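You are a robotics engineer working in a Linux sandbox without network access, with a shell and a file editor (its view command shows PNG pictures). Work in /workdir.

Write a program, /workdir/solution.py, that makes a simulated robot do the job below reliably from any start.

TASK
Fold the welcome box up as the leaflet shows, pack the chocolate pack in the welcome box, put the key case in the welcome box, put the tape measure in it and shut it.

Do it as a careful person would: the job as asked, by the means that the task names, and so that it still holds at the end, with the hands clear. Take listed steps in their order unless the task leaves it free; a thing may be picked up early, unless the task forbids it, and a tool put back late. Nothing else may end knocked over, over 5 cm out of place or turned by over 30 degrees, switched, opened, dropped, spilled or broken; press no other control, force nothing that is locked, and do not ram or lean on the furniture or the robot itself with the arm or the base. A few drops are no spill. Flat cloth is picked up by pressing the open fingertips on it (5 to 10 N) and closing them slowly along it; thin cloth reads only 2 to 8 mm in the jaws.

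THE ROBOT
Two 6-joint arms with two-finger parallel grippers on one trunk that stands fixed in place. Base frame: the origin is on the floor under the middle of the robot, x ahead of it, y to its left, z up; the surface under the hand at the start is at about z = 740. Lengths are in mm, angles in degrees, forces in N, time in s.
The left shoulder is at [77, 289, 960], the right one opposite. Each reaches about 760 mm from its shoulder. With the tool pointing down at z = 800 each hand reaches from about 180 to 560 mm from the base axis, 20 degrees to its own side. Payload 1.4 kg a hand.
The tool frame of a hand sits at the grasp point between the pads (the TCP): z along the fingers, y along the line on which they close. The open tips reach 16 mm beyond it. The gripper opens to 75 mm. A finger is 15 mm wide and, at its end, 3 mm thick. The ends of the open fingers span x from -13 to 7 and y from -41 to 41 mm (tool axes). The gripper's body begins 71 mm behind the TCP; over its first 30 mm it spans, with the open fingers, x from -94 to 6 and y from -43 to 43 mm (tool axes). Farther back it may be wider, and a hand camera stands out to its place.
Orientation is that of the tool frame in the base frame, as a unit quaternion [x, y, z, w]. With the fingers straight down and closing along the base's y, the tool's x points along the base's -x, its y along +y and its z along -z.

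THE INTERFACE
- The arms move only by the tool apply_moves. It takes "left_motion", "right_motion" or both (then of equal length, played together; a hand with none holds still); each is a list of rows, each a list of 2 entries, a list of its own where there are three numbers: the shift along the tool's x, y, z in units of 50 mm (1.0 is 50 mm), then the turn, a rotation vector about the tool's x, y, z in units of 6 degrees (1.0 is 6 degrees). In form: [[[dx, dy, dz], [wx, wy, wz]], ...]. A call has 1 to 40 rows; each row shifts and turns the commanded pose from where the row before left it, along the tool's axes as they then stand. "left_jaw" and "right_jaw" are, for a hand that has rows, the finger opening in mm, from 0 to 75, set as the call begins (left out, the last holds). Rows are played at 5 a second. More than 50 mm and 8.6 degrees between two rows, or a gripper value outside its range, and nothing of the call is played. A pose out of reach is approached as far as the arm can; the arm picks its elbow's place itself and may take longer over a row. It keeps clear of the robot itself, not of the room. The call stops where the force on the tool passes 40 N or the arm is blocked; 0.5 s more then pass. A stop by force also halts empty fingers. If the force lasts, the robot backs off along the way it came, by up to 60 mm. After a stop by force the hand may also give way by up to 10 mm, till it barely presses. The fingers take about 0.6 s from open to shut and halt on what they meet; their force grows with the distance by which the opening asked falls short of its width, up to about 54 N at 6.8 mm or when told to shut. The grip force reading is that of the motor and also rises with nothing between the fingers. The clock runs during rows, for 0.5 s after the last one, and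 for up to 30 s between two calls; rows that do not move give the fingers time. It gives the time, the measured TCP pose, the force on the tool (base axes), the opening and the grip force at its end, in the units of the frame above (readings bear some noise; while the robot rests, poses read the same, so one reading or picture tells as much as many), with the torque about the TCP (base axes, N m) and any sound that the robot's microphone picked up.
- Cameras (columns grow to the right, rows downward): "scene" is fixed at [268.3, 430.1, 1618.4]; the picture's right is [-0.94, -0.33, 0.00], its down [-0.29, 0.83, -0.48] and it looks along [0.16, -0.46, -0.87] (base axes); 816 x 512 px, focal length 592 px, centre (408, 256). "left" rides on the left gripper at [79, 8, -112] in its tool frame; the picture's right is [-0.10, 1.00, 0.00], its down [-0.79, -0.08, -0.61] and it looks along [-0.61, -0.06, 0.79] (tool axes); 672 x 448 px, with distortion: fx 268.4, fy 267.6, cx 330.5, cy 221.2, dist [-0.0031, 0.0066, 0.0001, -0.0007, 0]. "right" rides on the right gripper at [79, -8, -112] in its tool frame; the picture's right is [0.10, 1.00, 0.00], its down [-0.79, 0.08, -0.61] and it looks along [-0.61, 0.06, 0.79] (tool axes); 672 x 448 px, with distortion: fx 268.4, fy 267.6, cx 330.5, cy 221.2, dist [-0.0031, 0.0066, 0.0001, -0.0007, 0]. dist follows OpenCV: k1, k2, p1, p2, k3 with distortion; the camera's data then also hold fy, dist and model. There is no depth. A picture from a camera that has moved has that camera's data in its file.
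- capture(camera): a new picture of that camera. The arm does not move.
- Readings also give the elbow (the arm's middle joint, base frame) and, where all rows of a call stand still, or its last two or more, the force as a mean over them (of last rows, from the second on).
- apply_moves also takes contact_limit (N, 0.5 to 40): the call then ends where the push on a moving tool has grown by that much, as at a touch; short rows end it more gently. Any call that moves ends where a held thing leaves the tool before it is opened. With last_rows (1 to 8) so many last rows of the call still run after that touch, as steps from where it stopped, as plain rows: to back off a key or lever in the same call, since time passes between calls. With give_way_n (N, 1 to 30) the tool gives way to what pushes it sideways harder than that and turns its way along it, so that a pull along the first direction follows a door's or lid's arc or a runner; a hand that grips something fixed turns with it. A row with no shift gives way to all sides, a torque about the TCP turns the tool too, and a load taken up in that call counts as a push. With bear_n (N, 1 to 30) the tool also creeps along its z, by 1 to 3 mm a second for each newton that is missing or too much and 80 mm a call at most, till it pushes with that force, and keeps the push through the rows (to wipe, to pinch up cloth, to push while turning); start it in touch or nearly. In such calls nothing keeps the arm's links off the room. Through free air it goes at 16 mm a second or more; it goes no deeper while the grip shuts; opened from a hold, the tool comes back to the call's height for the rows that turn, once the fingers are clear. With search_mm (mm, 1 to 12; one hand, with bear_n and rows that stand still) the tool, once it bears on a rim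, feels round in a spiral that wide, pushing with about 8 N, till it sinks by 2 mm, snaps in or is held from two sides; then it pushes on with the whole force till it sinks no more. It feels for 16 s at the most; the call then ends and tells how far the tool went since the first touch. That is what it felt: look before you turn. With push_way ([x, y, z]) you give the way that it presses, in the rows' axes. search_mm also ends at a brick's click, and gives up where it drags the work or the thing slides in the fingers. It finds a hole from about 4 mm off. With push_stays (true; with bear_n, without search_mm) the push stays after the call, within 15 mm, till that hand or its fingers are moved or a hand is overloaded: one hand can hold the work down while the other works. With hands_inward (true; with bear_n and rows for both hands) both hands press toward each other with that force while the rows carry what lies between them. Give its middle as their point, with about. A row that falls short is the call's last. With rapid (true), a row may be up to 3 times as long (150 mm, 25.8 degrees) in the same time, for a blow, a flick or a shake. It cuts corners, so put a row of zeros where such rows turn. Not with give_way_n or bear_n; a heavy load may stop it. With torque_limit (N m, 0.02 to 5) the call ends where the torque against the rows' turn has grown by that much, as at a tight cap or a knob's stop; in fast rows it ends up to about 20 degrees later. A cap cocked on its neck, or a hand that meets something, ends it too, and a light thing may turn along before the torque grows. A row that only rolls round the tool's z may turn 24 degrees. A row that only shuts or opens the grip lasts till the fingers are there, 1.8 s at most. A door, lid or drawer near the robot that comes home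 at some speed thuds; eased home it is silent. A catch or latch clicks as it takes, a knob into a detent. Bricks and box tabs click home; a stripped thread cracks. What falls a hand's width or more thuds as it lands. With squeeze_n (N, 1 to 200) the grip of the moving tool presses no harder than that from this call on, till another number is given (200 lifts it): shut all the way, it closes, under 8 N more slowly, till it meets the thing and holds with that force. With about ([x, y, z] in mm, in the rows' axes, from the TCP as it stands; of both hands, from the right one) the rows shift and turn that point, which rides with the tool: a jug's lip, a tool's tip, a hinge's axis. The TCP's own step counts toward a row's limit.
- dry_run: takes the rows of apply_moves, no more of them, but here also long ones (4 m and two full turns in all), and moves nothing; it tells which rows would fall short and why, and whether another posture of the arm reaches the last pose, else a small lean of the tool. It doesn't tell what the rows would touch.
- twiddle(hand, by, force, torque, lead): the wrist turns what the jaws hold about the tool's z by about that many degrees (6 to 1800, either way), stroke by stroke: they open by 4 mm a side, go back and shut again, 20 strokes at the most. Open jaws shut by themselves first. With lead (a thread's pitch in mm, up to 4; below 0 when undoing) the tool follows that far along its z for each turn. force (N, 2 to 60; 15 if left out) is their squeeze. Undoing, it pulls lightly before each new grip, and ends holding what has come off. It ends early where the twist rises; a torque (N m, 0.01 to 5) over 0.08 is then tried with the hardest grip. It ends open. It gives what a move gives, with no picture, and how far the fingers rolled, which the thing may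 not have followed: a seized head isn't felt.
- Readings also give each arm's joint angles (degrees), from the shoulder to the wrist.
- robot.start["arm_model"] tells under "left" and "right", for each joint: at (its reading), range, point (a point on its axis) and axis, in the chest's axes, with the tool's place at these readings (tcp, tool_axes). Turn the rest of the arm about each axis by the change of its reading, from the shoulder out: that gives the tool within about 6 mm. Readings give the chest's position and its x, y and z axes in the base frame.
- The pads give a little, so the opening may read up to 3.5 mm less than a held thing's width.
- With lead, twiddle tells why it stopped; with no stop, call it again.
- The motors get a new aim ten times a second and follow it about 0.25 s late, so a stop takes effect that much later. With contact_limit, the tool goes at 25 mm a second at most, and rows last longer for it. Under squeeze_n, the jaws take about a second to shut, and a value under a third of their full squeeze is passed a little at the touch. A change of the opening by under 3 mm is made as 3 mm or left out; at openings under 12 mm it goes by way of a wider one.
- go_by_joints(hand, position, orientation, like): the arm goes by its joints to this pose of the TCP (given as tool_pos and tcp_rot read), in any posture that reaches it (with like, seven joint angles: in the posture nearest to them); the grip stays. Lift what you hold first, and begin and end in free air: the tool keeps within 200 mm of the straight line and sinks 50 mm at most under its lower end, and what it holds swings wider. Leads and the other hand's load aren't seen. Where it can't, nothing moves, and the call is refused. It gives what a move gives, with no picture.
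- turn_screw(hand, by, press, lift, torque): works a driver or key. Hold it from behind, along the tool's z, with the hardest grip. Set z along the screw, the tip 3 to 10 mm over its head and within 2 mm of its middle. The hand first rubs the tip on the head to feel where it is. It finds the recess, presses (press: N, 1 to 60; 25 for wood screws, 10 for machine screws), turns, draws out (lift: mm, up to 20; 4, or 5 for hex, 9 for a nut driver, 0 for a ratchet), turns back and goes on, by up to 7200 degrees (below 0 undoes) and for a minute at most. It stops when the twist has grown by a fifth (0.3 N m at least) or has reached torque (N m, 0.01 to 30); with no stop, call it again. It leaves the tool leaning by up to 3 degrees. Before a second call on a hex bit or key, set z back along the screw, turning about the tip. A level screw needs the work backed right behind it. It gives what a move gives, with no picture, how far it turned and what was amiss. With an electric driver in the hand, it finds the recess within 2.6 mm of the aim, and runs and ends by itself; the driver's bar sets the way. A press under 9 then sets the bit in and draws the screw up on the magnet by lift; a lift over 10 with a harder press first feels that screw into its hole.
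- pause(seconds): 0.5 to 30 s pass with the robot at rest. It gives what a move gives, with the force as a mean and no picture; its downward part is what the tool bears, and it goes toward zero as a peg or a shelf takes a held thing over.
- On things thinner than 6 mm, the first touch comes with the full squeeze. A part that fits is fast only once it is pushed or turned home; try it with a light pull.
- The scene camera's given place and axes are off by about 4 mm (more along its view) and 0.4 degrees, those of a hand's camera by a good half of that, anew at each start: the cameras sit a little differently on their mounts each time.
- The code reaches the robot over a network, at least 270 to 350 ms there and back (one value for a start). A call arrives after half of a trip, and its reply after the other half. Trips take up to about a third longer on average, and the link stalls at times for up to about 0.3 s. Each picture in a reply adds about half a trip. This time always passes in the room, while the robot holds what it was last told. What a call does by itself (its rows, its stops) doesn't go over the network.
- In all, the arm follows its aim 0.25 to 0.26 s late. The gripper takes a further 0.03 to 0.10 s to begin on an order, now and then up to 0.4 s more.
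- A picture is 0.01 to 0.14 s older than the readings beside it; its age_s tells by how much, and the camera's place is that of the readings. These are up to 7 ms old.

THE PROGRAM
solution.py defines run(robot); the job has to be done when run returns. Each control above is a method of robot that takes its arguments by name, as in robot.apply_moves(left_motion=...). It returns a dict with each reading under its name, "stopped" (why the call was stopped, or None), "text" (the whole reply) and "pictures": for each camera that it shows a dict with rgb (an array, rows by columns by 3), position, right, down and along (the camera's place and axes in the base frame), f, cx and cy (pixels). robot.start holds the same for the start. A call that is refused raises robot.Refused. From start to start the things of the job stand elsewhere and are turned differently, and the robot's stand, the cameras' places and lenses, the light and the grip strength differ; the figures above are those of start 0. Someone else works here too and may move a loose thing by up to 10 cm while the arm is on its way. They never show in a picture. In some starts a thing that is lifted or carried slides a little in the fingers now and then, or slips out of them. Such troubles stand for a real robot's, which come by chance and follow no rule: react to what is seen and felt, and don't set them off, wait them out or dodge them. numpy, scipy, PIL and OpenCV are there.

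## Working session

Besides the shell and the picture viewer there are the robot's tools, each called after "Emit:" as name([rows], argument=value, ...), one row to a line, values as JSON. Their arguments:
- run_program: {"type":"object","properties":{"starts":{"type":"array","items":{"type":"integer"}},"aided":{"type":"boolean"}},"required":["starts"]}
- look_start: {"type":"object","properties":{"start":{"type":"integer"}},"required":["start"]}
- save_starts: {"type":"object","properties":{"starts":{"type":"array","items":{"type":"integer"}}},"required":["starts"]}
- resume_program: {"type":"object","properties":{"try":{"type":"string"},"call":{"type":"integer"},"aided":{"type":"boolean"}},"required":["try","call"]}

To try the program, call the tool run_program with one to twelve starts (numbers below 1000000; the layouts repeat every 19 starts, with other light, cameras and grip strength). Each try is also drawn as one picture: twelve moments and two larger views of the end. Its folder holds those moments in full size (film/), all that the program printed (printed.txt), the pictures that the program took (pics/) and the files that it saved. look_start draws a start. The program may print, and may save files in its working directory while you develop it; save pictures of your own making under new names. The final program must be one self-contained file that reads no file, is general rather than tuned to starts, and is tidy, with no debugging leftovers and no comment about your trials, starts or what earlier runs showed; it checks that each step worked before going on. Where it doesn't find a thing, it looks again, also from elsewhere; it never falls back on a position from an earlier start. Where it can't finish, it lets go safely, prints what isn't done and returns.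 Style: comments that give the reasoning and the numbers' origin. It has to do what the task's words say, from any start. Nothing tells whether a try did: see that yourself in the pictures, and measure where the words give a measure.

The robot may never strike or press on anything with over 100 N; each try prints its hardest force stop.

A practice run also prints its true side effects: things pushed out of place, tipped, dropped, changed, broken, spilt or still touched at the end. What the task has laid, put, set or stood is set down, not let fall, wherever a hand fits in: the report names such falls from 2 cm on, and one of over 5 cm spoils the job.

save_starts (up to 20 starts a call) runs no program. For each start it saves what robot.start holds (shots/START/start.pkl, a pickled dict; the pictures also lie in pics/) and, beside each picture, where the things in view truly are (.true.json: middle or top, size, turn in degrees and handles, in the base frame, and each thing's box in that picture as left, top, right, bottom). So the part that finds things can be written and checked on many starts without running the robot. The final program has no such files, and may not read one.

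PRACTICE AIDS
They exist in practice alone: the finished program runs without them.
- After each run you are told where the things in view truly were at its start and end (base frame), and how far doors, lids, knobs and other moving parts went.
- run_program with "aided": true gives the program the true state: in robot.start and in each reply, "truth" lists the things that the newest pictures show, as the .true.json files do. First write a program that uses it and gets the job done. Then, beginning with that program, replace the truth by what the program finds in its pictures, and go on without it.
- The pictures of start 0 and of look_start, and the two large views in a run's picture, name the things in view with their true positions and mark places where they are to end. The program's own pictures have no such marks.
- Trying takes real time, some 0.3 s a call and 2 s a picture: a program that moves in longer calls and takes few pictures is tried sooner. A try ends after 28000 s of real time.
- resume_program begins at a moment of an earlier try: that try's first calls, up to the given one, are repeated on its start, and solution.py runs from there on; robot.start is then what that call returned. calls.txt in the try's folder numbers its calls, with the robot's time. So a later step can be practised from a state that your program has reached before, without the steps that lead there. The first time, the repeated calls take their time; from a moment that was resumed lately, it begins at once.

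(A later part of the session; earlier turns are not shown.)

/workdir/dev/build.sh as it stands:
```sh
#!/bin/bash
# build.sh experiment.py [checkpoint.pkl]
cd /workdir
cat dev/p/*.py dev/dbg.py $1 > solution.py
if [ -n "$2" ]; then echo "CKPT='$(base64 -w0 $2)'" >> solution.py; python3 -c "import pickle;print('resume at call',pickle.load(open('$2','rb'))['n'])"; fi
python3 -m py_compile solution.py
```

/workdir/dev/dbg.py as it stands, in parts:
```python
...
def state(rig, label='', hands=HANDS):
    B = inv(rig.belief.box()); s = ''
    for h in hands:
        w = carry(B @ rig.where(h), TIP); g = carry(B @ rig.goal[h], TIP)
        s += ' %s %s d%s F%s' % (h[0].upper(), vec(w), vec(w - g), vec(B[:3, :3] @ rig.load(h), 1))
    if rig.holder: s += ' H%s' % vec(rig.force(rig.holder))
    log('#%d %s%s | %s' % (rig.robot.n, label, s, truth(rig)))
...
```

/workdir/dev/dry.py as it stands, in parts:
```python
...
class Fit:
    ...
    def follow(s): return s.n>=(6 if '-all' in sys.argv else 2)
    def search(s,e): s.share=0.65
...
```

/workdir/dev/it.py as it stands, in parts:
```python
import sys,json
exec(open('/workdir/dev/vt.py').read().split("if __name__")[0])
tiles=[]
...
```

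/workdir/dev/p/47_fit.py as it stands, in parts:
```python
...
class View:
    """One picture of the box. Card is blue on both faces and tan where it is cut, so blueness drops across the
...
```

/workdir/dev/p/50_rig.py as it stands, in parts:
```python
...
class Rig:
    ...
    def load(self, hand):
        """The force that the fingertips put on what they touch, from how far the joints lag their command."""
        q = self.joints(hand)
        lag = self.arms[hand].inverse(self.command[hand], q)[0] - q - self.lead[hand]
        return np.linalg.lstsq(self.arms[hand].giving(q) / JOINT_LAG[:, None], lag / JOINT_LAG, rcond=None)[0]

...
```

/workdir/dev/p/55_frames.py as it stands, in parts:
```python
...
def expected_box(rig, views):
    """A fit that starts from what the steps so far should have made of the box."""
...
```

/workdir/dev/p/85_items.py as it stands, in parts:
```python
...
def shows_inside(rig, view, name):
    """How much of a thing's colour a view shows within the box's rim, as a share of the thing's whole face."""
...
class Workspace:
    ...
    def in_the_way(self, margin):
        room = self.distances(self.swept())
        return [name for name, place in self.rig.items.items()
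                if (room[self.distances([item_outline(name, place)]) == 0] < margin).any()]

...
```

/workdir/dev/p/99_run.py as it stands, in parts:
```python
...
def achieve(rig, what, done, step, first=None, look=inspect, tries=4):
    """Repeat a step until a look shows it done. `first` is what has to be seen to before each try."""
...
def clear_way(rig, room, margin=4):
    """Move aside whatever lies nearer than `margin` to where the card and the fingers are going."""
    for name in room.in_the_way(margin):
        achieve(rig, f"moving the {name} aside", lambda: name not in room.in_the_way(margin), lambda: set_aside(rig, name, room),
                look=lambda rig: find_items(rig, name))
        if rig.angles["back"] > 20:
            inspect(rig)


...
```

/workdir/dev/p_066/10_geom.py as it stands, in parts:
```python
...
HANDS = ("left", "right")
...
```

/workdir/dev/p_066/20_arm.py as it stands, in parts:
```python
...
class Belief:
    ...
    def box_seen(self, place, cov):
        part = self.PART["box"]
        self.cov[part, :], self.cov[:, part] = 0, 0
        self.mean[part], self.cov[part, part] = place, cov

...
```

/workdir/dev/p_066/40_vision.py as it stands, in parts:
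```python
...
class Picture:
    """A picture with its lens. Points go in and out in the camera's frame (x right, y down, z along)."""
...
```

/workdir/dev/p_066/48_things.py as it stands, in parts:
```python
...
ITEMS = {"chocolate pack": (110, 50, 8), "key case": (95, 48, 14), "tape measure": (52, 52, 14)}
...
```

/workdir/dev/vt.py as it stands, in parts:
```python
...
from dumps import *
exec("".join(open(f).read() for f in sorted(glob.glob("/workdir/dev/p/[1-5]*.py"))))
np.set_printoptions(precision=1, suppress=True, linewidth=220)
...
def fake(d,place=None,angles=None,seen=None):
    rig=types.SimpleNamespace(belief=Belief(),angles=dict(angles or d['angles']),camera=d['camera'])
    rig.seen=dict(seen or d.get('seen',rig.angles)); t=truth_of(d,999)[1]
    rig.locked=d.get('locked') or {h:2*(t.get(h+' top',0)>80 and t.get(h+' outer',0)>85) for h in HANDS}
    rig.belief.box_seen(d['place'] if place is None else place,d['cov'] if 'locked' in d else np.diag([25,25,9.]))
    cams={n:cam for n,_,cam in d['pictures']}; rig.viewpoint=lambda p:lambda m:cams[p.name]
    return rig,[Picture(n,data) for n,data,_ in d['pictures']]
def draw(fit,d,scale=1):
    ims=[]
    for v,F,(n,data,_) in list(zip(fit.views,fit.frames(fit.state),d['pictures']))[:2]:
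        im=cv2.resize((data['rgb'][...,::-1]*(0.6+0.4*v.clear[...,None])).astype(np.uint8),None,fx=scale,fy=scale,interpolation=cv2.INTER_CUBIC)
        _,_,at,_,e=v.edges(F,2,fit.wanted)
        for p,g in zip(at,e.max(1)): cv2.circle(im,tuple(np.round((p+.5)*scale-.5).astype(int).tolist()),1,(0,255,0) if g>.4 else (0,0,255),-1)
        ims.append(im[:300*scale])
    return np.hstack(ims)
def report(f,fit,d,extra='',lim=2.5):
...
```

```bash
cd /workdir; python3 - <<'E'
def sub(f, a, b):
    s=open(f).read(); assert a in s,(f,a); open(f,'w').write(s.replace(a,b,1))
sub('dev/p/99_run.py','''    for name in room.in_the_way(margin):
        achieve(''','''    for _ in range(len(ITEMS) + 2):
        name = next(iter(room.in_the_way(margin)), None)
        if name is None:
            return
        achieve(''')
s=open('dev/vt.py').read()
s=s.replace('''    rig.locked=d.get('locked') or {h:2*(t.get(h+' top',0)>80 and t.get(h+' outer',0)>85) for h in HANDS}
''','''    rig.clicks=d.get('clicks') or {h:2*(t.get(h+' top',0)>80 and t.get(h+' outer',0)>85) for h in HANDS}; rig.locked=lambda h:rig.clicks[h]>=2; rig.packed=d['packed']
''').replace("if 'locked' in d else","if 'clicks' in d else")
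s=s.replace('''    cams={n:cam for n,_,cam in d['pictures']}; rig.viewpoint=lambda p:lambda m:cams[p.name]
    return rig,[Picture(n,data) for n,data,_ in d['pictures']]
''','''    return rig,[View(Picture(n,data),cam,d['camera'].get(n)) for n,data,cam in d['pictures']]
def fit_box(rig,views):
    rig.fit,earlier=expected_box(rig,views)
    if not rig.fit.follow(): rig.fit.search(earlier)
''').replace("[:2]:\n        im=","[:4]:\n        im=").replace("return np.hstack(ims)","return np.vstack([np.hstack(ims[i:i+2]) for i in range(0,len(ims),2)])")
s=s.replace('"/workdir/dev/p/[1-5]*.py"','"/workdir/dev/p/[1-8]*.py"')
open('dev/vt.py','w').write(s)
E
cat > /tmp/ins.py <<'E'
exec(open('/workdir/dev/vt.py').read().split("if __name__")[0])
for f in sys.argv[1:]:
    d=load(f); rig,vs=fake(d); fit_box(rig,vs); rig.belief.box_seen(rig.fit.state[:3],np.eye(3))
    print(f,d['packed'],{n[:4]:[round(shows_inside(rig,v,n),2) for v in vs] for n in ITEMS})
cv2.imwrite('/tmp/a.png',np.vstack([np.hstack([p[1]['rgb'][:300,:,::-1] for p in load(f)['pictures'][:2]]) for f in sys.argv[2:]]))
E
python3 /tmp/ins.py runs/061_start5/d{297,313,333,352}_box.pkl; dev/build.sh dev/stub.py; python3 dev/dry.py 0 3 -all 2>&1 | tail
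```

```text
runs/061_start5/d297_box.pkl [] {'choc': [np.float64(0.0), np.float64(0.0)], 'key ': [np.float64(0.0), np.float64(0.0)], 'tape': [np.float64(0.0), np.float64(0.0)]}
runs/061_start5/d313_box.pkl [] {'choc': [np.float64(0.71), np.float64(0.72)], 'key ': [np.float64(0.0), np.float64(0.0)], 'tape': [np.float64(0.0), np.float64(0.0)]}
runs/061_start5/d333_box.pkl ['chocolate pack'] {'choc': [np.float64(0.09), np.float64(0.11)], 'key ': [np.float64(0.97), np.float64(0.85)], 'tape': [np.float64(0.02), np.float64(0.0)]}
runs/061_start5/d352_box.pkl ['chocolate pack', 'key case'] {'choc': [np.float64(0.11), np.float64(0.09)], 'key ': [np.float64(0.35), np.float64(0.35)], 'tape': [np.float64(1.35), np.float64(1.24)]}
0
  aside chocolate pack [ 398. -338.  -22.] [ 396.  -448.     6.2]
  aside key case [ 340.  260. -136.] [308.  360.  -16.4]
  aside tape measure [578. 116.  88.] [508.  296.  -30.5]
3
  aside key case [ 399.  314. -151.] [404.  380.  -16.9]
  aside tape measure [ 472.  198. -135.] [472.  460.   -8.8]
tight joints: {}
```

View /tmp/a.png

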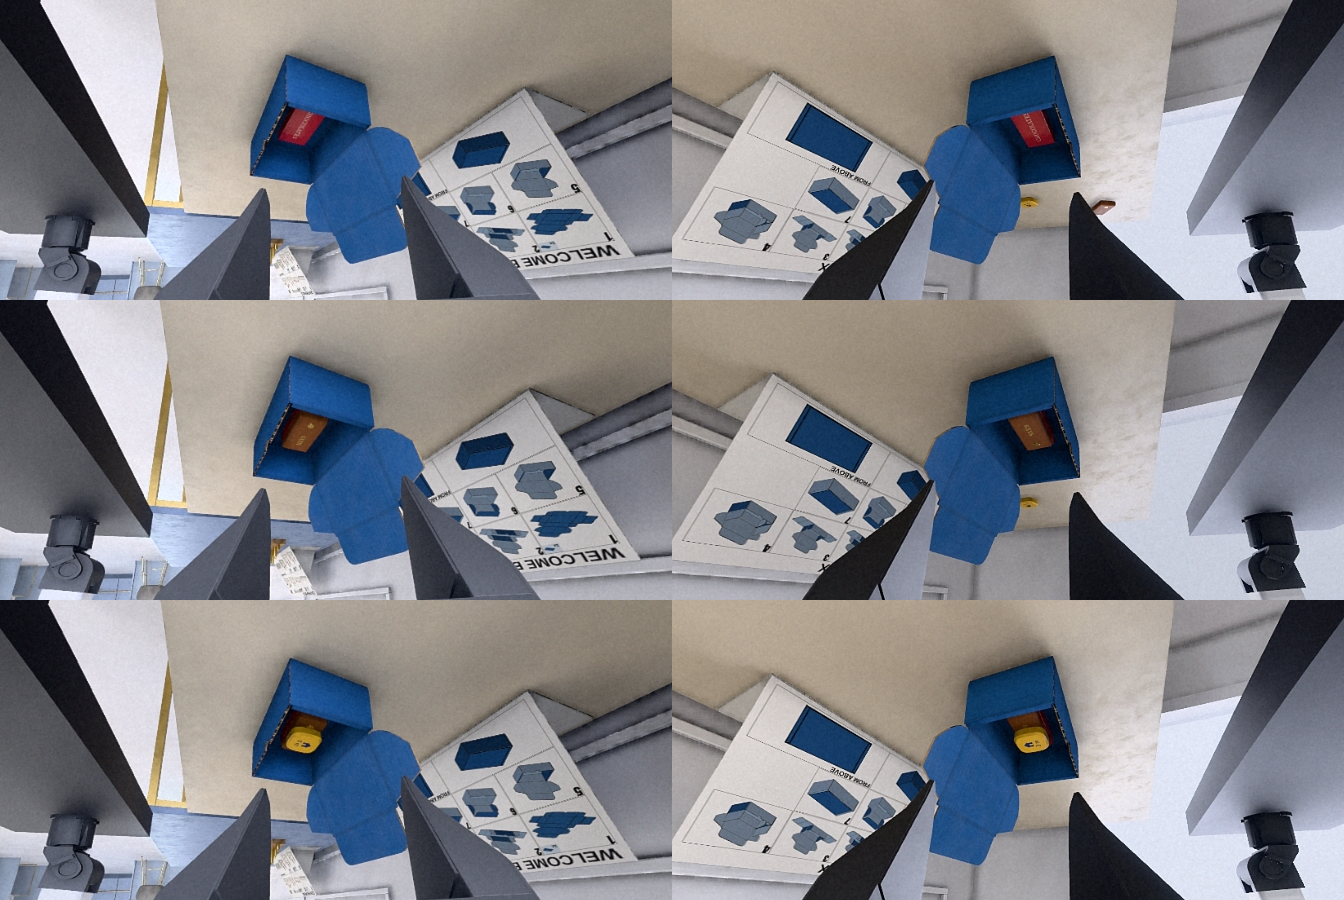

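Emit:
run_program(starts=[1,0,3,8], aided=true)

```text
start 1: the program ran to its end; ended at 1050 s after 473 calls; force stops 0; side effects: none; picture: runs/066_start1/film.png
truly, at the start (base frame, mm): welcome box middle [394.0, -95.0, 741.0], turned -72.0 degrees; chocolate pack middle [463.0, -464.0, 748.0], turned -21.0 degrees; welcome box inside top [398.0, -94.0, 743.0], turned -72.0 degrees; key case middle [566.0, 205.0, 748.0], turned 32.0 degrees; tape measure middle [651.0, 312.0, 748.0], turned -134.0 degrees; welcome box front wall middle [306.0, -125.0, 741.0], turned to 0.0 degrees (shut 90.0, open 0.0); welcome box right front ear middle [347.0, -244.0, 741.0], turned to -0.0 degrees (shut 90.0, open 0.0); welcome box right outer wall middle [438.0, -226.0, 741.0], turned to -0.0 degrees (shut 90.0, open 0.0); welcome box right wall top middle [450.0, -262.0, 741.0], turned to 0.0 degrees (shut 90.0, open 0.0); welcome box back wall middle [483.0, -66.0, 741.0], turned to -0.0 degrees (shut 90.0, open 0.0); welcome box right back ear middle [521.0, -186.0, 741.0], turned to 0.0 degrees (shut 90.0, open 0.0); welcome box right inner wall middle [461.0, -298.0, 741.0], turned to 0.0 degrees (shut 90.0, open 0.0); welcome box left front ear middle [267.0, -5.0, 741.0], turned to -0.0 degrees (shut 90.0, open 0.0); welcome box left outer wall middle [350.0, 36.0, 741.0], turned to -0.0 degrees (shut 90.0, open 0.0); welcome box left back ear middle [442.0, 54.0, 741.0], turned to 0.0 degrees (shut 90.0, open 0.0); welcome box left wall top middle [338.0, 71.0, 741.0], turned to 0.0 degrees (shut 90.0, open 0.0)
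truly, at the end (base frame, mm): welcome box middle [419.0, 3.0, 741.0], turned -86.0 degrees; chocolate pack middle [463.0, -464.0, 748.0], turned -21.0 degrees; welcome box inside top [423.0, 4.0, 743.0], turned -86.0 degrees; key case middle [499.0, 419.0, 748.0], turned -16.0 degrees; tape measure middle [651.0, 312.0, 748.0], turned -134.0 degrees; welcome box left lid wing middle [491.0, 127.0, 864.0], turned to -0.0 degrees (shut 90.0, open 0.0); welcome box right wall top middle [430.0, -141.0, 799.0], turned to 56.2 degrees (shut 90.0, open 0.0); welcome box left wall top middle [411.0, 103.0, 811.0], turned to 88.7 degrees (shut 90.0, open 0.0); welcome box right inner wall middle [427.0, -107.0, 811.0], turned to 56.4 degrees (shut 90.0, open 0.0); welcome box right lid wing middle [504.0, -108.0, 866.0], turned to 10.1 degrees (shut 90.0, open 0.0); welcome box left outer wall middle [411.0, 107.0, 776.0], turned to 89.6 degrees (shut 90.0, open 0.0); welcome box right front ear middle [393.0, -99.0, 775.0], turned to 88.6 degrees (shut 90.0, open 0.0); welcome box left inner wall middle [412.0, 100.0, 777.0], turned to 90.7 degrees (shut 90.0, open 0.0); welcome box right outer wall middle [428.0, -121.0, 769.0], turned to 51.7 degrees (shut 90.0, open 0.0); welcome box left back ear middle [445.0, 106.0, 775.0], turned to 89.5 degrees (shut 90.0, open 0.0); welcome box right back ear middle [460.0, -94.0, 775.0], turned to 88.1 degrees (shut 90.0, open 0.0)
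truly, parts that move: welcome box front wall turns from 90 (shut) to 0 (open) degrees: 0 at the start, 0 to 143 on the way, 88.4 at the end; welcome box right front ear turns from 90 (shut) to 0 (open) degrees: -0 at the start, -18.2 to 150.8 on the way, 88.6 at the end; welcome box right outer wall turns from 90 (shut) to 0 (open) degrees: -0 at the start, -0 to 90.4 on the way, 51.7 at the end; welcome box right wall top turns from 90 (shut) to 0 (open) degrees: 0 at the start, 0 to 99.7 on the way, 56.2 at the end; welcome box back wall turns from 90 (shut) to 0 (open) degrees: -0 at the start, -0 to 146.5 on the way, 88.2 at the end; welcome box right back ear turns from 90 (shut) to 0 (open) degrees: 0 at the start, -27.8 to 148.4 on the way, 88.1 at the end; welcome box right inner wall turns from 90 (shut) to 0 (open) degrees: 0 at the start, -6.5 to 95.8 on the way, 56.4 at the end; welcome box left front ear turns from 90 (shut) to 0 (open) degrees: -0 at the start, -18.2 to 151.5 on the way, 89.5 at the end
gave up rolling the right side wall

start 0: the program ran to its end; ended at 908 s after 428 calls; force stops 1, the hardest at 64 N; side effects: none; picture: runs/066_start0/film.png
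truly, at the start (base frame, mm): welcome box middle [377.0, -37.0, 741.0], turned -113.0 degrees; chocolate pack middle [398.0, -338.0, 748.0], turned -22.0 degrees; welcome box inside top [381.0, -38.0, 743.0], turned -113.0 degrees; key case middle [340.0, 260.0, 748.0], turned -136.0 degrees; tape measure middle [578.0, 116.0, 748.0], turned 88.0 degrees; welcome box right outer wall middle [324.0, -164.0, 741.0], turned to -0.0 degrees (shut 90.0, open 0.0); welcome box right front ear middle [243.0, -117.0, 741.0], turned to -0.0 degrees (shut 90.0, open 0.0); welcome box right wall top middle [309.0, -199.0, 741.0], turned to 0.0 degrees (shut 90.0, open 0.0); welcome box right inner wall middle [294.0, -233.0, 741.0], turned to 0.0 degrees (shut 90.0, open 0.0); welcome box left front ear middle [341.0, 116.0, 741.0], turned to -0.0 degrees (shut 90.0, open 0.0); welcome box right back ear middle [413.0, -189.0, 741.0], turned to 0.0 degrees (shut 90.0, open 0.0); welcome box front wall middle [291.0, 0.0, 741.0], turned to 0.0 degrees (shut 90.0, open 0.0); welcome box back wall middle [464.0, -73.0, 741.0], turned to -0.0 degrees (shut 90.0, open 0.0); welcome box left outer wall middle [431.0, 90.0, 741.0], turned to -0.0 degrees (shut 90.0, open 0.0); welcome box left wall top middle [445.0, 125.0, 741.0], turned to 0.0 degrees (shut 90.0, open 0.0); welcome box left inner wall middle [460.0, 160.0, 741.0], turned to 0.0 degrees (shut 90.0, open 0.0)
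truly, at the end (base frame, mm): welcome box middle [422.0, -2.0, 741.0], turned -92.0 degrees; chocolate pack middle [400.0, -448.0, 748.0], turned 5.0 degrees; welcome box inside top [426.0, -2.0, 743.0], turned -92.0 degrees; key case middle [319.0, 347.0, 748.0], turned 161.0 degrees; tape measure middle [515.0, 293.0, 748.0], turned 59.0 degrees; welcome box right lid wing middle [491.0, -122.0, 868.0], turned to 10.2 degrees (shut 90.0, open 0.0); welcome box left wall top middle [427.0, 143.0, 799.0], turned to 52.0 degrees (shut 90.0, open 0.0); welcome box left lid wing middle [503.0, 113.0, 867.0], turned to -0.0 degrees (shut 90.0, open 0.0); welcome box left inner wall middle [426.0, 110.0, 812.0], turned to 59.9 degrees (shut 90.0, open 0.0); welcome box right front ear middle [382.0, -106.0, 777.0], turned to 78.2 degrees (shut 90.0, open 0.0); welcome box left front ear middle [389.0, 100.0, 777.0], turned to 87.5 degrees (shut 90.0, open 0.0); welcome box right inner wall middle [415.0, -215.0, 742.0], turned to -0.0 degrees (shut 90.0, open 0.0); welcome box left outer wall middle [426.0, 123.0, 769.0], turned to 51.7 degrees (shut 90.0, open 0.0); welcome box right wall top middle [417.0, -178.0, 742.0], turned to 0.0 degrees (shut 90.0, open 0.0); welcome box right back ear middle [456.0, -104.0, 777.0], turned to 87.1 degrees (shut 90.0, open 0.0); welcome box left back ear middle [462.0, 99.0, 777.0], turned to 85.2 degrees (shut 90.0, open 0.0)
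truly, parts that move: welcome box right outer wall turns from 90 (shut) to 0 (open) degrees: -0 at the start, -0 to 0.7 on the way, 0 at the end; welcome box right front ear turns from 90 (shut) to 0 (open) degrees: -0 at the start, -19.2 to 146.7 on the way, 78.2 at the end; welcome box right wall top turns from 90 (shut) to 0 (open) degrees: 0 at the start, 0 to 0.1 on the way, 0 at the end; welcome box right inner wall turns from 90 (shut) to 0 (open) degrees: 0 at the start, 0 to 0 on the way, -0 at the end; welcome box left front ear turns from 90 (shut) to 0 (open) degrees: -0 at the start, -19.2 to 148 on the way, 87.5 at the end; welcome box right back ear turns from 90 (shut) to 0 (open) degrees: 0 at the start, -22.4 to 147.3 on the way, 87.1 at the end; welcome box front wall turns from 90 (shut) to 0 (open) degrees: 0 at the start, 0 to 143.4 on the way, 83.5 at the end; welcome box back wall turns from 90 (shut) to 0 (open) degrees: -0 at the start, -0 to 144.6 on the way, 83.3 at the end
moving the tape measure aside: stopped in row 12 (left hand): the force on the tool passed its limit at 64 N (the readings are from after the stop); the commanded pose is now the measured one; looking again
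rolling the left side wall: stopped in row 1 (left hand): the arm was blocked; the commanded pose is now the measured one; looking again
gave up rolling the left side wall

start 3: the program ran to its end; ended at 829 s after 387 calls; force stops 0; side effects: none; picture: runs/066_start3/film.png
truly, at the start (base frame, mm): welcome box middle [471.0, -100.0, 741.0], turned -112.0 degrees; chocolate pack middle [559.0, -461.0, 748.0], turned 159.0 degrees; welcome box inside top [475.0, -101.0, 743.0], turned -112.0 degrees; key case middle [399.0, 314.0, 748.0], turned -151.0 degrees; tape measure middle [472.0, 198.0, 748.0], turned -135.0 degrees; welcome box right front ear middle [338.0, -182.0, 741.0], turned to -0.0 degrees (shut 90.0, open 0.0); welcome box right outer wall middle [418.0, -227.0, 741.0], turned to -0.0 degrees (shut 90.0, open 0.0); welcome box right wall top middle [404.0, -262.0, 741.0], turned to -0.0 degrees (shut 90.0, open 0.0); welcome box front wall middle [385.0, -64.0, 741.0], turned to 0.0 degrees (shut 90.0, open 0.0); welcome box right inner wall middle [390.0, -297.0, 741.0], turned to -0.0 degrees (shut 90.0, open 0.0); welcome box right back ear middle [508.0, -252.0, 741.0], turned to -0.0 degrees (shut 90.0, open 0.0); welcome box back wall middle [558.0, -136.0, 741.0], turned to -0.0 degrees (shut 90.0, open 0.0); welcome box left front ear middle [434.0, 52.0, 741.0], turned to -0.0 degrees (shut 90.0, open 0.0); welcome box left outer wall middle [524.0, 28.0, 741.0], turned to -0.0 degrees (shut 90.0, open 0.0); welcome box right lid wing middle [598.0, -279.0, 741.0], turned to 0.0 degrees (shut 90.0, open 0.0); welcome box lid middle [642.0, -171.0, 741.0], turned to -0.0 degrees (shut 90.0, open 0.0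)
truly, at the end (base frame, mm): welcome box middle [453.0, 2.0, 741.0], turned -98.0 degrees; chocolate pack middle [559.0, -461.0, 748.0], turned 159.0 degrees; welcome box inside top [457.0, 2.0, 743.0], turned -98.0 degrees; key case middle [407.0, 381.0, 748.0], turned 163.0 degrees; welcome box right lid wing middle [508.0, -123.0, 868.0], turned to 9.8 degrees (shut 90.0, open 0.0); welcome box left wall top middle [472.0, 146.0, 799.0], turned to 54.4 degrees (shut 90.0, open 0.0); welcome box left inner wall middle [467.0, 113.0, 813.0], turned to 55.3 degrees (shut 90.0, open 0.0); welcome box left lid wing middle [543.0, 109.0, 867.0], turned to 0.0 degrees (shut 90.0, open 0.0); welcome box right inner wall middle [425.0, -209.0, 742.0], turned to -0.0 degrees (shut 90.0, open 0.0); welcome box left front ear middle [431.0, 106.0, 776.0], turned to 89.3 degrees (shut 90.0, open 0.0); welcome box right front ear middle [405.0, -90.0, 776.0], turned to 95.2 degrees (shut 90.0, open 0.0); welcome box right wall top middle [430.0, -172.0, 742.0], turned to 0.0 degrees (shut 90.0, open 0.0); welcome box left outer wall middle [469.0, 126.0, 769.0], turned to 51.7 degrees (shut 90.0, open 0.0); welcome box right back ear middle [475.0, -104.0, 777.0], turned to 83.8 degrees (shut 90.0, open 0.0); welcome box right outer wall middle [435.0, -135.0, 742.0], turned to 0.0 degrees (shut 90.0, open 0.0); welcome box tuck flap middle [542.0, -10.0, 954.0], turned to -0.8 degrees (shut 90.0, open 0.0)
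truly, parts that move: welcome box right front ear turns from 90 (shut) to 0 (open) degrees: -0 at the start, -22.8 to 160.5 on the way, 95.2 at the end; welcome box right outer wall turns from 90 (shut) to 0 (open) degrees: -0 at the start, -0.4 to 0.4 on the way, 0 at the end; welcome box right wall top turns from 90 (shut) to 0 (open) degrees: -0 at the start, -0 to 0.1 on the way, 0 at the end; welcome box front wall turns from 90 (shut) to 0 (open) degrees: 0 at the start, 0 to 144.7 on the way, 86 at the end; welcome box right inner wall turns from 90 (shut) to 0 (open) degrees: -0 at the start, -0 to -0 on the way, -0 at the end; welcome box right back ear turns from 90 (shut) to 0 (open) degrees: -0 at the start, -24.7 to 142 on the way, 83.8 at the end; welcome box back wall turns from 90 (shut) to 0 (open) degrees: -0 at the start, -0 to 145.4 on the way, 83.7 at the end; welcome box left front ear turns from 90 (shut) to 0 (open) degrees: -0 at the start, -22.8 to 150.6 on the way, 89.3 at the end
gave up rolling the left side wall

start 8: the program ran to its end; ended at 930 s after 457 calls; force stops 0; side effects: none; picture: runs/066_start8/film.png
truly, at the start (base frame, mm): welcome box middle [350.0, -25.0, 741.0], turned -85.0 degrees; chocolate pack middle [347.0, -386.0, 748.0], turned 97.0 degrees; welcome box inside top [354.0, -24.0, 743.0], turned -85.0 degrees; key case middle [245.0, 184.0, 748.0], turned 92.0 degrees; tape measure middle [275.0, 328.0, 748.0], turned 81.0 degrees; welcome box right front ear middle [270.0, -159.0, 741.0], turned to -0.0 degrees (shut 90.0, open 0.0); welcome box right outer wall middle [363.0, -162.0, 741.0], turned to -0.0 degrees (shut 90.0, open 0.0); welcome box right wall top middle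 [366.0, -200.0, 741.0], turned to 0.0 degrees (shut 90.0, open 0.0); welcome box front wall middle [257.0, -34.0, 741.0], turned to 0.0 degrees (shut 90.0, open 0.0); welcome box right inner wall middle [370.0, -237.0, 741.0], turned to 0.0 degrees (shut 90.0, open 0.0); welcome box right back ear middle [453.0, -142.0, 741.0], turned to 0.0 degrees (shut 90.0, open 0.0); welcome box left wall top middle [333.0, 150.0, 741.0], turned to 0.0 degrees (shut 90.0, open 0.0); welcome box left outer wall middle [337.0, 113.0, 741.0], turned to -0.0 degrees (shut 90.0, open 0.0); welcome box left inner wall middle [329.0, 187.0, 741.0], turned to 0.0 degrees (shut 90.0, open 0.0); welcome box left front ear middle [246.0, 92.0, 741.0], turned to -0.0 degrees (shut 90.0, open 0.0); welcome box back wall middle [443.0, -16.0, 741.0], turned to -0.0 degrees (shut 90.0, open 0.0)
truly, at the end (base frame, mm): welcome box middle [434.0, 6.0, 741.0], turned -90.0 degrees; chocolate pack middle [436.0, 7.0, 751.0], turned -90.0 degrees; welcome box inside top [438.0, 6.0, 743.0], turned -90.0 degrees; key case middle [438.0, 4.0, 767.0], turned 90.0 degrees; tape measure middle [275.0, 328.0, 748.0], turned 81.0 degrees; welcome box left wall top middle [434.0, 106.0, 811.0], turned to 89.2 degrees (shut 90.0, open 0.0); welcome box left lid wing middle [514.0, 123.0, 865.0], turned to -0.0 degrees (shut 90.0, open 0.0); welcome box right wall top middle [434.0, -95.0, 811.0], turned to 82.3 degrees (shut 90.0, open 0.0); welcome box right lid wing middle [509.0, -112.0, 866.0], turned to 10.0 degrees (shut 90.0, open 0.0); welcome box left outer wall middle [434.0, 109.0, 776.0], turned to 89.6 degrees (shut 90.0, open 0.0); welcome box left inner wall middle [434.0, 102.0, 777.0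], turned to 90.2 degrees (shut 90.0, open 0.0); welcome box right outer wall middle [434.0, -98.0, 776.0], turned to 89.6 degrees (shut 90.0, open 0.0); welcome box right inner wall middle [434.0, -91.0, 777.0], turned to 97.1 degrees (shut 90.0, open 0.0); welcome box front wall middle [375.0, 6.0, 776.0], turned to 89.2 degrees (shut 90.0, open 0.0); welcome box tuck flap middle [544.0, 6.0, 948.0], turned to -1.2 degrees (shut 90.0, open 0.0); welcome box lid middle [514.0, 6.0, 865.0], turned to -18.8 degrees (shut 90.0, open 0.0)
truly, parts that move: welcome box right front ear turns from 90 (shut) to 0 (open) degrees: -0 at the start, -13.6 to 152.3 on the way, 89.5 at the end; welcome box right outer wall turns from 90 (shut) to 0 (open) degrees: -0 at the start, -0 to 90.4 on the way, 89.6 at the end; welcome box right wall top turns from 90 (shut) to 0 (open) degrees: 0 at the start, 0 to 99.6 on the way, 82.3 at the end; welcome box front wall turns from 90 (shut) to 0 (open) degrees: 0 at the start, 0 to 141.5 on the way, 89.2 at the end; welcome box right inner wall turns from 90 (shut) to 0 (open) degrees: 0 at the start, -7.2 to 99 on the way, 97.1 at the end; welcome box right back ear turns from 90 (shut) to 0 (open) degrees: 0 at the start, -22.8 to 146.8 on the way, 89.5 at the end; welcome box left wall top turns from 90 (shut) to 0 (open) degrees: 0 at the start, 0 to 96.6 on the way, 89.2 at the end; welcome box left outer wall turns from 90 (shut) to 0 (open) degrees: -0 at the start, -0 to 90.4 on the way, 89.6 at the end
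packing the tape measure: an arm fell short of its pose; looking again
packing the tape measure: an arm fell short of its pose; looking again
packing the tape measure: an arm fell short of its pose; looking again
packing the tape measure: an arm fell short of its pose; looking again
packing the tape measure: an arm fell short of its pose; looking again
gave up packing the tape measure
```

```bash
cd /workdir; grep -v "^sight\|camera shift" runs/066_start1/log.txt | cut -c1-200 | grep -n "" | sed -n '1,200p' | awk -F: '{ if ($0 ~ />>|seen|SNAG|STOP|click|squeezed|pressed|roll 150|raised/) print }'
```

```text
8:>> moving the key case aside
15:>> turning the blank
18:#67 seen 2v q0.98 err (1.5,0.2,-0.7)  | Lbe=-1 Lo=-1 box 405,-5,742 y87 t0
19:>> folding the back wall up
30:#100 seen 2v q0.98 err (1.0,0.0,-0.9)  | B=85 lid=-4 tuck=-2 Lbe=-13 Rbe=-13 box 407,-3,741 y87 t0
31:>> folding the front wall up
38:#122 seen 2v q0.99 err (1.4,-0.6,-0.9)  | F=85 B=83 lid=-4 tuck=-2 Lfe=-7 Lbe=-13 Rfe=-7 Rbe=-10 box 406,2,741 y87 t0
39:>> setting the box straight
41:#131 seen 2v q0.97 err (0.8,-0.1,-0.8)  | tuck=-2 Lfe=-7 Lbe=-13 Rfe=-7 box 411,-2,741 y18 t0
42:>> setting the box straight
44:#140 seen 2v q0.96 err (1.7,0.4,-0.7)  | Lfe=-7 Rfe=-7 Rbe=-10 box 408,0,741 y0 t0
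45:>> folding the left ears in
48:#159 seen 2v q0.94 err (0.2,0.4,-0.3)  | Lfe=90 Lbe=87 Rfe=-7 box 409,-2,741 y0 t0
49:>> folding the right ears in
52:#181 seen 4v q0.93 err (0.7,0.2,-0.6)  | F=76 lid=-5 tuck=-2 Lfe=90 Lbe=87 Rfe=90 Rbe=88 box 409,0,741 y0 t0
53:>> setting the walls upright
56:#194 seen 2v q0.96 err (0.6,0.6,-0.4)  | Lfe=90 Lbe=87 Rfe=90 Rbe=88 Rw=10 box 408,2,741 y0 t0
57:>> rolling the left side wall
71:#225 roll 150 L (-4,87,32) d(0,-1,-1) F(2.5,-1.3,-6.5) H(0,-1,18) | F=86 B=86 Lfe=90 Lbe=90 Lo=90 Lt=97 Li=51 Rfe=90 Rbe=88 box 408,2,741 y0 t0
72:   #228 STOPPED stopped in row 2 (left hand): the held thing left the tool; the commanded pose is now the measured one [-0.9, 0.4, -0.5] [0.9, 0.6, -0.1]
73:#231 squeezed 14.6 L (19,96,14) d(-9,-3,-7) F(-0.9,1.2,-2.6) H(1,1,9) | F=86 B=86 Lfe=90 Lbe=90 Lo=90 Lt=71 Li=109 Rfe=89 Rbe=88 box 422,-6,741 y-5 t0
74:#234 squeezed 11.2 L (18,94,13) d(-10,-5,-8) F(-3.0,2.1,-2.0) H(2,1,9) | F=86 B=86 Lfe=90 Lbe=90 Lo=90 Lt=74 Li=106 Rfe=89 Rbe=88 box 422,-6,741 y-5 t0
75:#237 squeezed 12.6 L (12,95,11) d(-16,-4,-10) F(0.4,1.6,-10.3) H(1,1,9) | F=83 B=86 Lfe=90 Lbe=90 Lo=90 Lt=76 Li=104 Rfe=89 Rbe=88 box 422,-6,741 y-5 t0
76:#240 squeezed 10.4 L (8,95,7) d(-20,-4,-14) F(-1.3,2.3,-11.1) H(1,1,8) | F=83 B=86 Lfe=90 Lbe=90 Lo=90 Lt=77 Li=104 Rfe=89 Rbe=88 box 422,-6,741 y-5 t0
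77:#242 pressed L (7,90,7) d(-21,-9,-14) F(-1.4,3.2,-9.7) H(2,1,10) | F=83 B=86 Lfe=90 Lbe=90 Lo=90 Lt=76 Li=103 Rfe=89 Rbe=88 box 422,-6,742 y-5 t0
78:#254 seen 4v q0.89? err (0.7,0.2,-0.8) Lfe-12 Lbe-9 Lt-3 Li-10 | lid=-1 tuck=-1 Lfe=90 Lbe=90 Lo=90 Lt=76 Li=103 Rfe=89 Rbe=88 Rw=10 box 422,-6,741 y-5 t0
79:>> rolling the left side wall
80:#261 raised L (-6,86,86) d(-2,-1,2) F(0.9,-2.9,-0.1) H(-1,0,18) | F=83 B=86 Lfe=91 Lbe=90 Lo=90 Lt=76 Li=103 Rfe=89 Rbe=88 box 422,-6,741 y-5 t0
85:#266 roll 150 L (-15,89,23) d(-11,1,-11) F(-2.0,0.1,2.8) H(1,1,17) | F=83 B=86 Lfe=90 Lbe=90 Lo=90 Lt=78 Li=102 Rfe=89 Rbe=88 box 422,-6,741 y-5 t0
86:   #270 ['heard: click, click']
87:#271 squeezed 9.4 L (19,100,17) d(-9,1,-4) F(-0.5,0.4,-4.1) H(0,-1,8) | F=88 B=88 Lfe=90 Lbe=90 Lo=90 Lt=83 Li=97 Rfe=89 Rbe=88 box 423,-7,741 y-6 t0
88:#273 pressed L (13,95,11) d(-15,-4,-10) F(-3.0,2.1,-11.0) H(0,0,8) | F=88 B=88 Lfe=90 Lbe=90 Lo=90 Lt=89 Li=91 Rfe=89 Rbe=88 box 423,-7,741 y-6 t0
89:#280 seen 2v q0.96 err (0.5,0.1,-0.6)  | tuck=-1 Lfe=90 Lo=90 Lt=89 Li=91 Rfe=89 Rbe=88 Rw=10 box 423,-7,741 y-6 t0
90:>> bending the lid back
91:#292 seen 2v q0.97 err (0.6,0.1,-0.7)  | Lfe=90 Lo=90 Lt=89 Li=91 Rfe=89 Rbe=88 Rw=10 box 423,-7,741 y-6 t0
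92:>> rolling the right side wall
106:#323 roll 150 R (-1,-88,35) d(3,0,1) F(-3.5,0.1,2.5) H(-1,0,20) | F=88 Lfe=90 Lbe=90 Lo=90 Lt=89 Li=91 Rfe=90 Rbe=90 Ro=90 Rt=100 Ri=46 box 422,-8,741 y-6 t0
107:#328 squeezed 17.3 R (26,-94,24) d(-2,5,3) F(2.1,-0.2,-9.6) H(1,1,9) | F=88 Lfe=90 Lbe=90 Lo=90 Lt=89 Li=91 Rfe=90 Rbe=90 Ro=89 Rt=76 Ri=95 box 435,-4,741 y-1 t0
108:#331 squeezed 17.5 R (25,-94,21) d(-3,5,-0) F(1.8,-0.3,-11.6) H(-1,1,9) | F=88 Lfe=90 Lbe=90 Lo=90 Lt=89 Li=91 Rfe=90 Rbe=90 Ro=89 Rt=76 Ri=95 box 435,-4,741 y-1 t0
109:#334 squeezed 18.0 R (23,-94,16) d(-5,5,-5) F(0.6,-1.0,-13.6) H(-1,0,9) | F=88 Lfe=90 Lbe=90 Lo=90 Lt=89 Li=91 Rfe=90 Rbe=90 Ro=89 Rt=76 Ri=96 box 435,-4,741 y-1 t0
110:#337 squeezed 17.8 R (20,-95,14) d(-8,4,-7) F(0.1,-1.2,-16.7) H(1,0,9) | F=88 Lfe=90 Lbe=90 Lo=90 Lt=89 Li=91 Rfe=90 Rbe=90 Ro=89 Rt=76 Ri=96 box 435,-4,741 y-1 t0
111:#339 pressed R (19,-94,13) d(-9,5,-8) F(-1.0,-1.8,-14.1) H(-1,0,9) | F=88 Lfe=90 Lbe=90 Lo=90 Lt=89 Li=91 Rfe=90 Rbe=90 Ro=89 Rt=76 Ri=96 box 435,-4,741 y-1 t0
112:#349 seen 4v q0.94 err (1.8,0.0,-0.2) Rbe-8 Rt+9 Ri-6 | lid=-19 tuck=-1 Lfe=90 Lo=90 Lt=89 Li=91 Rfe=89 Rt=57 Ri=56 Rw=10 box 433,-5,741 y-2 t0
113:>> setting the box straight
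115:#359 seen 2v q0.95 err (2.4,1.3,-0.5) Rbe-8 Rt+8 Ri-5 | Lbe=90 Lo=90 Lt=89 Li=91 Rfe=89 Rbe=88 Ro=52 Rt=57 Ri=56 Rw=10 box 411,2,741 y0 t0
116:>> rolling the right side wall
117:#365 raised R (-5,-86,86) d(-1,0,2) F(0.3,2.8,-0.5) H(-1,1,19) | F=88 Lbe=90 Lo=90 Lt=89 Li=91 Rfe=90 Rbe=90 Ro=89 Rt=57 Ri=56 Rw=10 box 411,2,741 y0 t0
122:#370 roll 150 R (-11,-89,28) d(-7,-1,-6) F(-0.4,0.4,-0.1) H(0,1,19) | F=88 B=88 Lbe=90 Lo=90 Lt=89 Li=91 Rfe=89 Rbe=89 Ro=88 Rt=78 Ri=75 box 411,2,741 y0 t0
123:#375 squeezed 18.2 R (26,-97,23) d(-2,2,2) F(-0.5,-0.5,-5.8) H(1,1,7) | F=88 B=88 Lbe=90 Lo=90 Lt=89 Li=91 Rfe=90 Rbe=90 Ro=89 Rt=78 Ri=91 box 415,3,741 y2 t0
124:#378 squeezed 18.2 R (26,-97,21) d(-2,2,0) F(-1.4,-0.8,-7.3) H(0,1,9) | F=88 B=88 Lbe=90 Lo=90 Lt=89 Li=91 Rfe=90 Rbe=90 Ro=89 Rt=78 Ri=92 box 415,3,741 y2 t0
125:#381 squeezed 18.4 R (24,-97,16) d(-4,2,-5) F(-2.7,-1.5,-9.6) H(0,2,8) | F=88 B=88 Lbe=90 Lo=90 Lt=89 Li=91 Rfe=90 Rbe=90 Ro=89 Rt=77 Ri=94 box 415,3,741 y2 t0
126:#384 squeezed 18.2 R (20,-98,13) d(-8,1,-8) F(-3.5,-1.8,-11.8) H(0,0,9) | F=88 B=88 Lbe=90 Lo=90 Lt=89 Li=91 Rfe=90 Rbe=90 Ro=89 Rt=77 Ri=94 box 415,3,741 y2 t0
127:#386 pressed R (20,-97,13) d(-8,2,-8) F(-1.9,-1.4,-13.2) H(-1,0,10) | F=88 B=88 Lbe=90 Lo=90 Lt=89 Li=91 Rfe=90 Rbe=90 Ro=89 Rt=77 Ri=94 box 415,3,741 y2 t0
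128:#396 seen 4v q0.94 err (1.2,-0.2,-0.8) Rbe-8 Rt+9 Ri-7 | lid=-19 tuck=-1 Lfe=90 Lo=90 Lt=89 Li=91 Rfe=89 Rt=57 Ri=56 Rw=10 box 415,3,741 y2 t0
129:>> rolling the right side wall
130:#403 raised R (-8,-87,86) d(-4,-1,2) F(1.2,3.9,-0.5) H(0,0,19) | F=88 Lfe=90 Lbe=90 Lo=90 Lt=89 Li=91 Rfe=89 Rbe=89 Ro=87 Rt=57 Ri=56 box 415,3,741 y2 t0
135:#408 roll 150 R (-11,-89,28) d(-7,-1,-5) F(-1.6,-0.0,2.1) H(0,1,20) | F=88 Lfe=90 Lbe=90 Lo=90 Lt=89 Li=91 Rfe=89 Rbe=89 Ro=88 Rt=78 Ri=76 box 415,3,741 y2 t0
136:#413 squeezed 17.8 R (25,-97,23) d(-3,2,2) F(-1.0,-0.9,-5.4) H(0,0,7) | F=88 Lfe=90 Lbe=90 Lo=90 Lt=89 Li=91 Rfe=90 Rbe=90 Ro=89 Rt=78 Ri=92 box 417,3,741 y3 t0
137:#416 squeezed 18.2 R (23,-97,20) d(-5,2,-1) F(-1.3,-1.0,-7.0) H(2,-1,7) | F=88 Lfe=90 Lbe=90 Lo=90 Lt=89 Li=91 Rfe=90 Rbe=90 Ro=89 Rt=78 Ri=92 box 417,3,741 y3 t0
138:#419 squeezed 18.4 R (21,-96,17) d(-7,3,-4) F(-2.2,-1.5,-9.8) H(0,0,8) | F=88 Lfe=90 Lbe=90 Lo=90 Lt=89 Li=91 Rfe=90 Rbe=90 Ro=89 Rt=78 Ri=93 box 417,3,741 y3 t0
139:#422 squeezed 18.4 R (19,-97,13) d(-9,2,-8) F(-2.0,-1.6,-13.2) H(1,1,7) | F=88 Lfe=90 Lbe=90 Lo=90 Lt=89 Li=91 Rfe=90 Rbe=90 Ro=89 Rt=77 Ri=93 box 417,3,741 y3 t0
140:#424 pressed R (17,-95,12) d(-11,4,-9) F(-0.9,-1.5,-14.1) H(1,-1,9) | F=88 Lfe=90 Lbe=90 Lo=90 Lt=89 Li=91 Rfe=90 Rbe=90 Ro=89 Rt=77 Ri=93 box 417,3,741 y3 t0
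141:#434 seen 4v q0.94 err (1.6,0.2,-0.6) Rbe-8 Rt+7 Ri-5 | lid=-19 tuck=-1 Lfe=90 Lo=90 Lt=89 Li=91 Rfe=89 Rt=57 Ri=56 Rw=10 box 416,3,741 y3 t0
142:>> rolling the right side wall
143:#441 raised R (-8,-85,85) d(-4,2,1) F(0.6,1.9,0.7) H(1,2,20) | F=88 Lfe=90 Lbe=90 Lo=90 Lt=89 Li=91 Rfe=90 Rbe=90 Ro=89 Rt=57 Ri=56 box 416,3,741 y3 t0
148:#446 roll 150 R (-10,-88,26) d(-6,0,-8) F(-2.7,-0.3,3.3) H(1,0,19) | F=88 Lfe=90 Lbe=90 Lo=90 Lt=89 Li=91 Rfe=89 Rbe=89 Ro=88 Rt=78 Ri=76 box 416,3,741 y3 t0
149:#451 squeezed 17.3 R (26,-97,23) d(-2,2,2) F(0.7,-0.1,-6.5) H(0,0,10) | F=88 Lfe=90 Lbe=90 Lo=90 Lt=89 Li=91 Rfe=90 Rbe=90 Ro=89 Rt=76 Ri=94 box 419,4,741 y4 t0
150:#454 squeezed 17.3 R (25,-97,20) d(-3,2,-1) F(-1.5,-0.8,-6.5) H(0,0,10) | F=88 Lfe=90 Lbe=90 Lo=90 Lt=89 Li=91 Rfe=90 Rbe=90 Ro=89 Rt=76 Ri=95 box 419,4,741 y4 t0
151:#457 squeezed 17.5 R (22,-96,16) d(-6,3,-5) F(-1.8,-1.2,-9.7) H(0,1,10) | F=88 Lfe=90 Lbe=90 Lo=90 Lt=89 Li=91 Rfe=90 Rbe=90 Ro=89 Rt=76 Ri=95 box 419,4,741 y4 t0
152:#460 squeezed 17.5 R (19,-97,13) d(-9,2,-8) F(-1.2,-1.2,-14.2) H(1,1,10) | F=88 Lfe=90 Lbe=90 Lo=90 Lt=89 Li=91 Rfe=90 Rbe=90 Ro=89 Rt=76 Ri=96 box 419,4,741 y4 t0
153:#462 pressed R (18,-95,12) d(-10,4,-9) F(-1.6,-1.5,-12.6) H(-1,0,10) | F=88 Lfe=90 Lbe=90 Lo=90 Lt=89 Li=91 Rfe=90 Rbe=90 Ro=89 Rt=76 Ri=96 box 419,4,741 y4 t0
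154:#472 seen 4v q0.94 err (1.1,0.7,-0.1) Rfe-7 Rbe-7 Rt+11 Ri-9 | lid=-19 tuck=-1 Lfe=90 Lo=90 Lt=89 Li=91 Rfe=89 Rt=56 Ri=56 Rw=10 box 419,3,741 y4 t0
```

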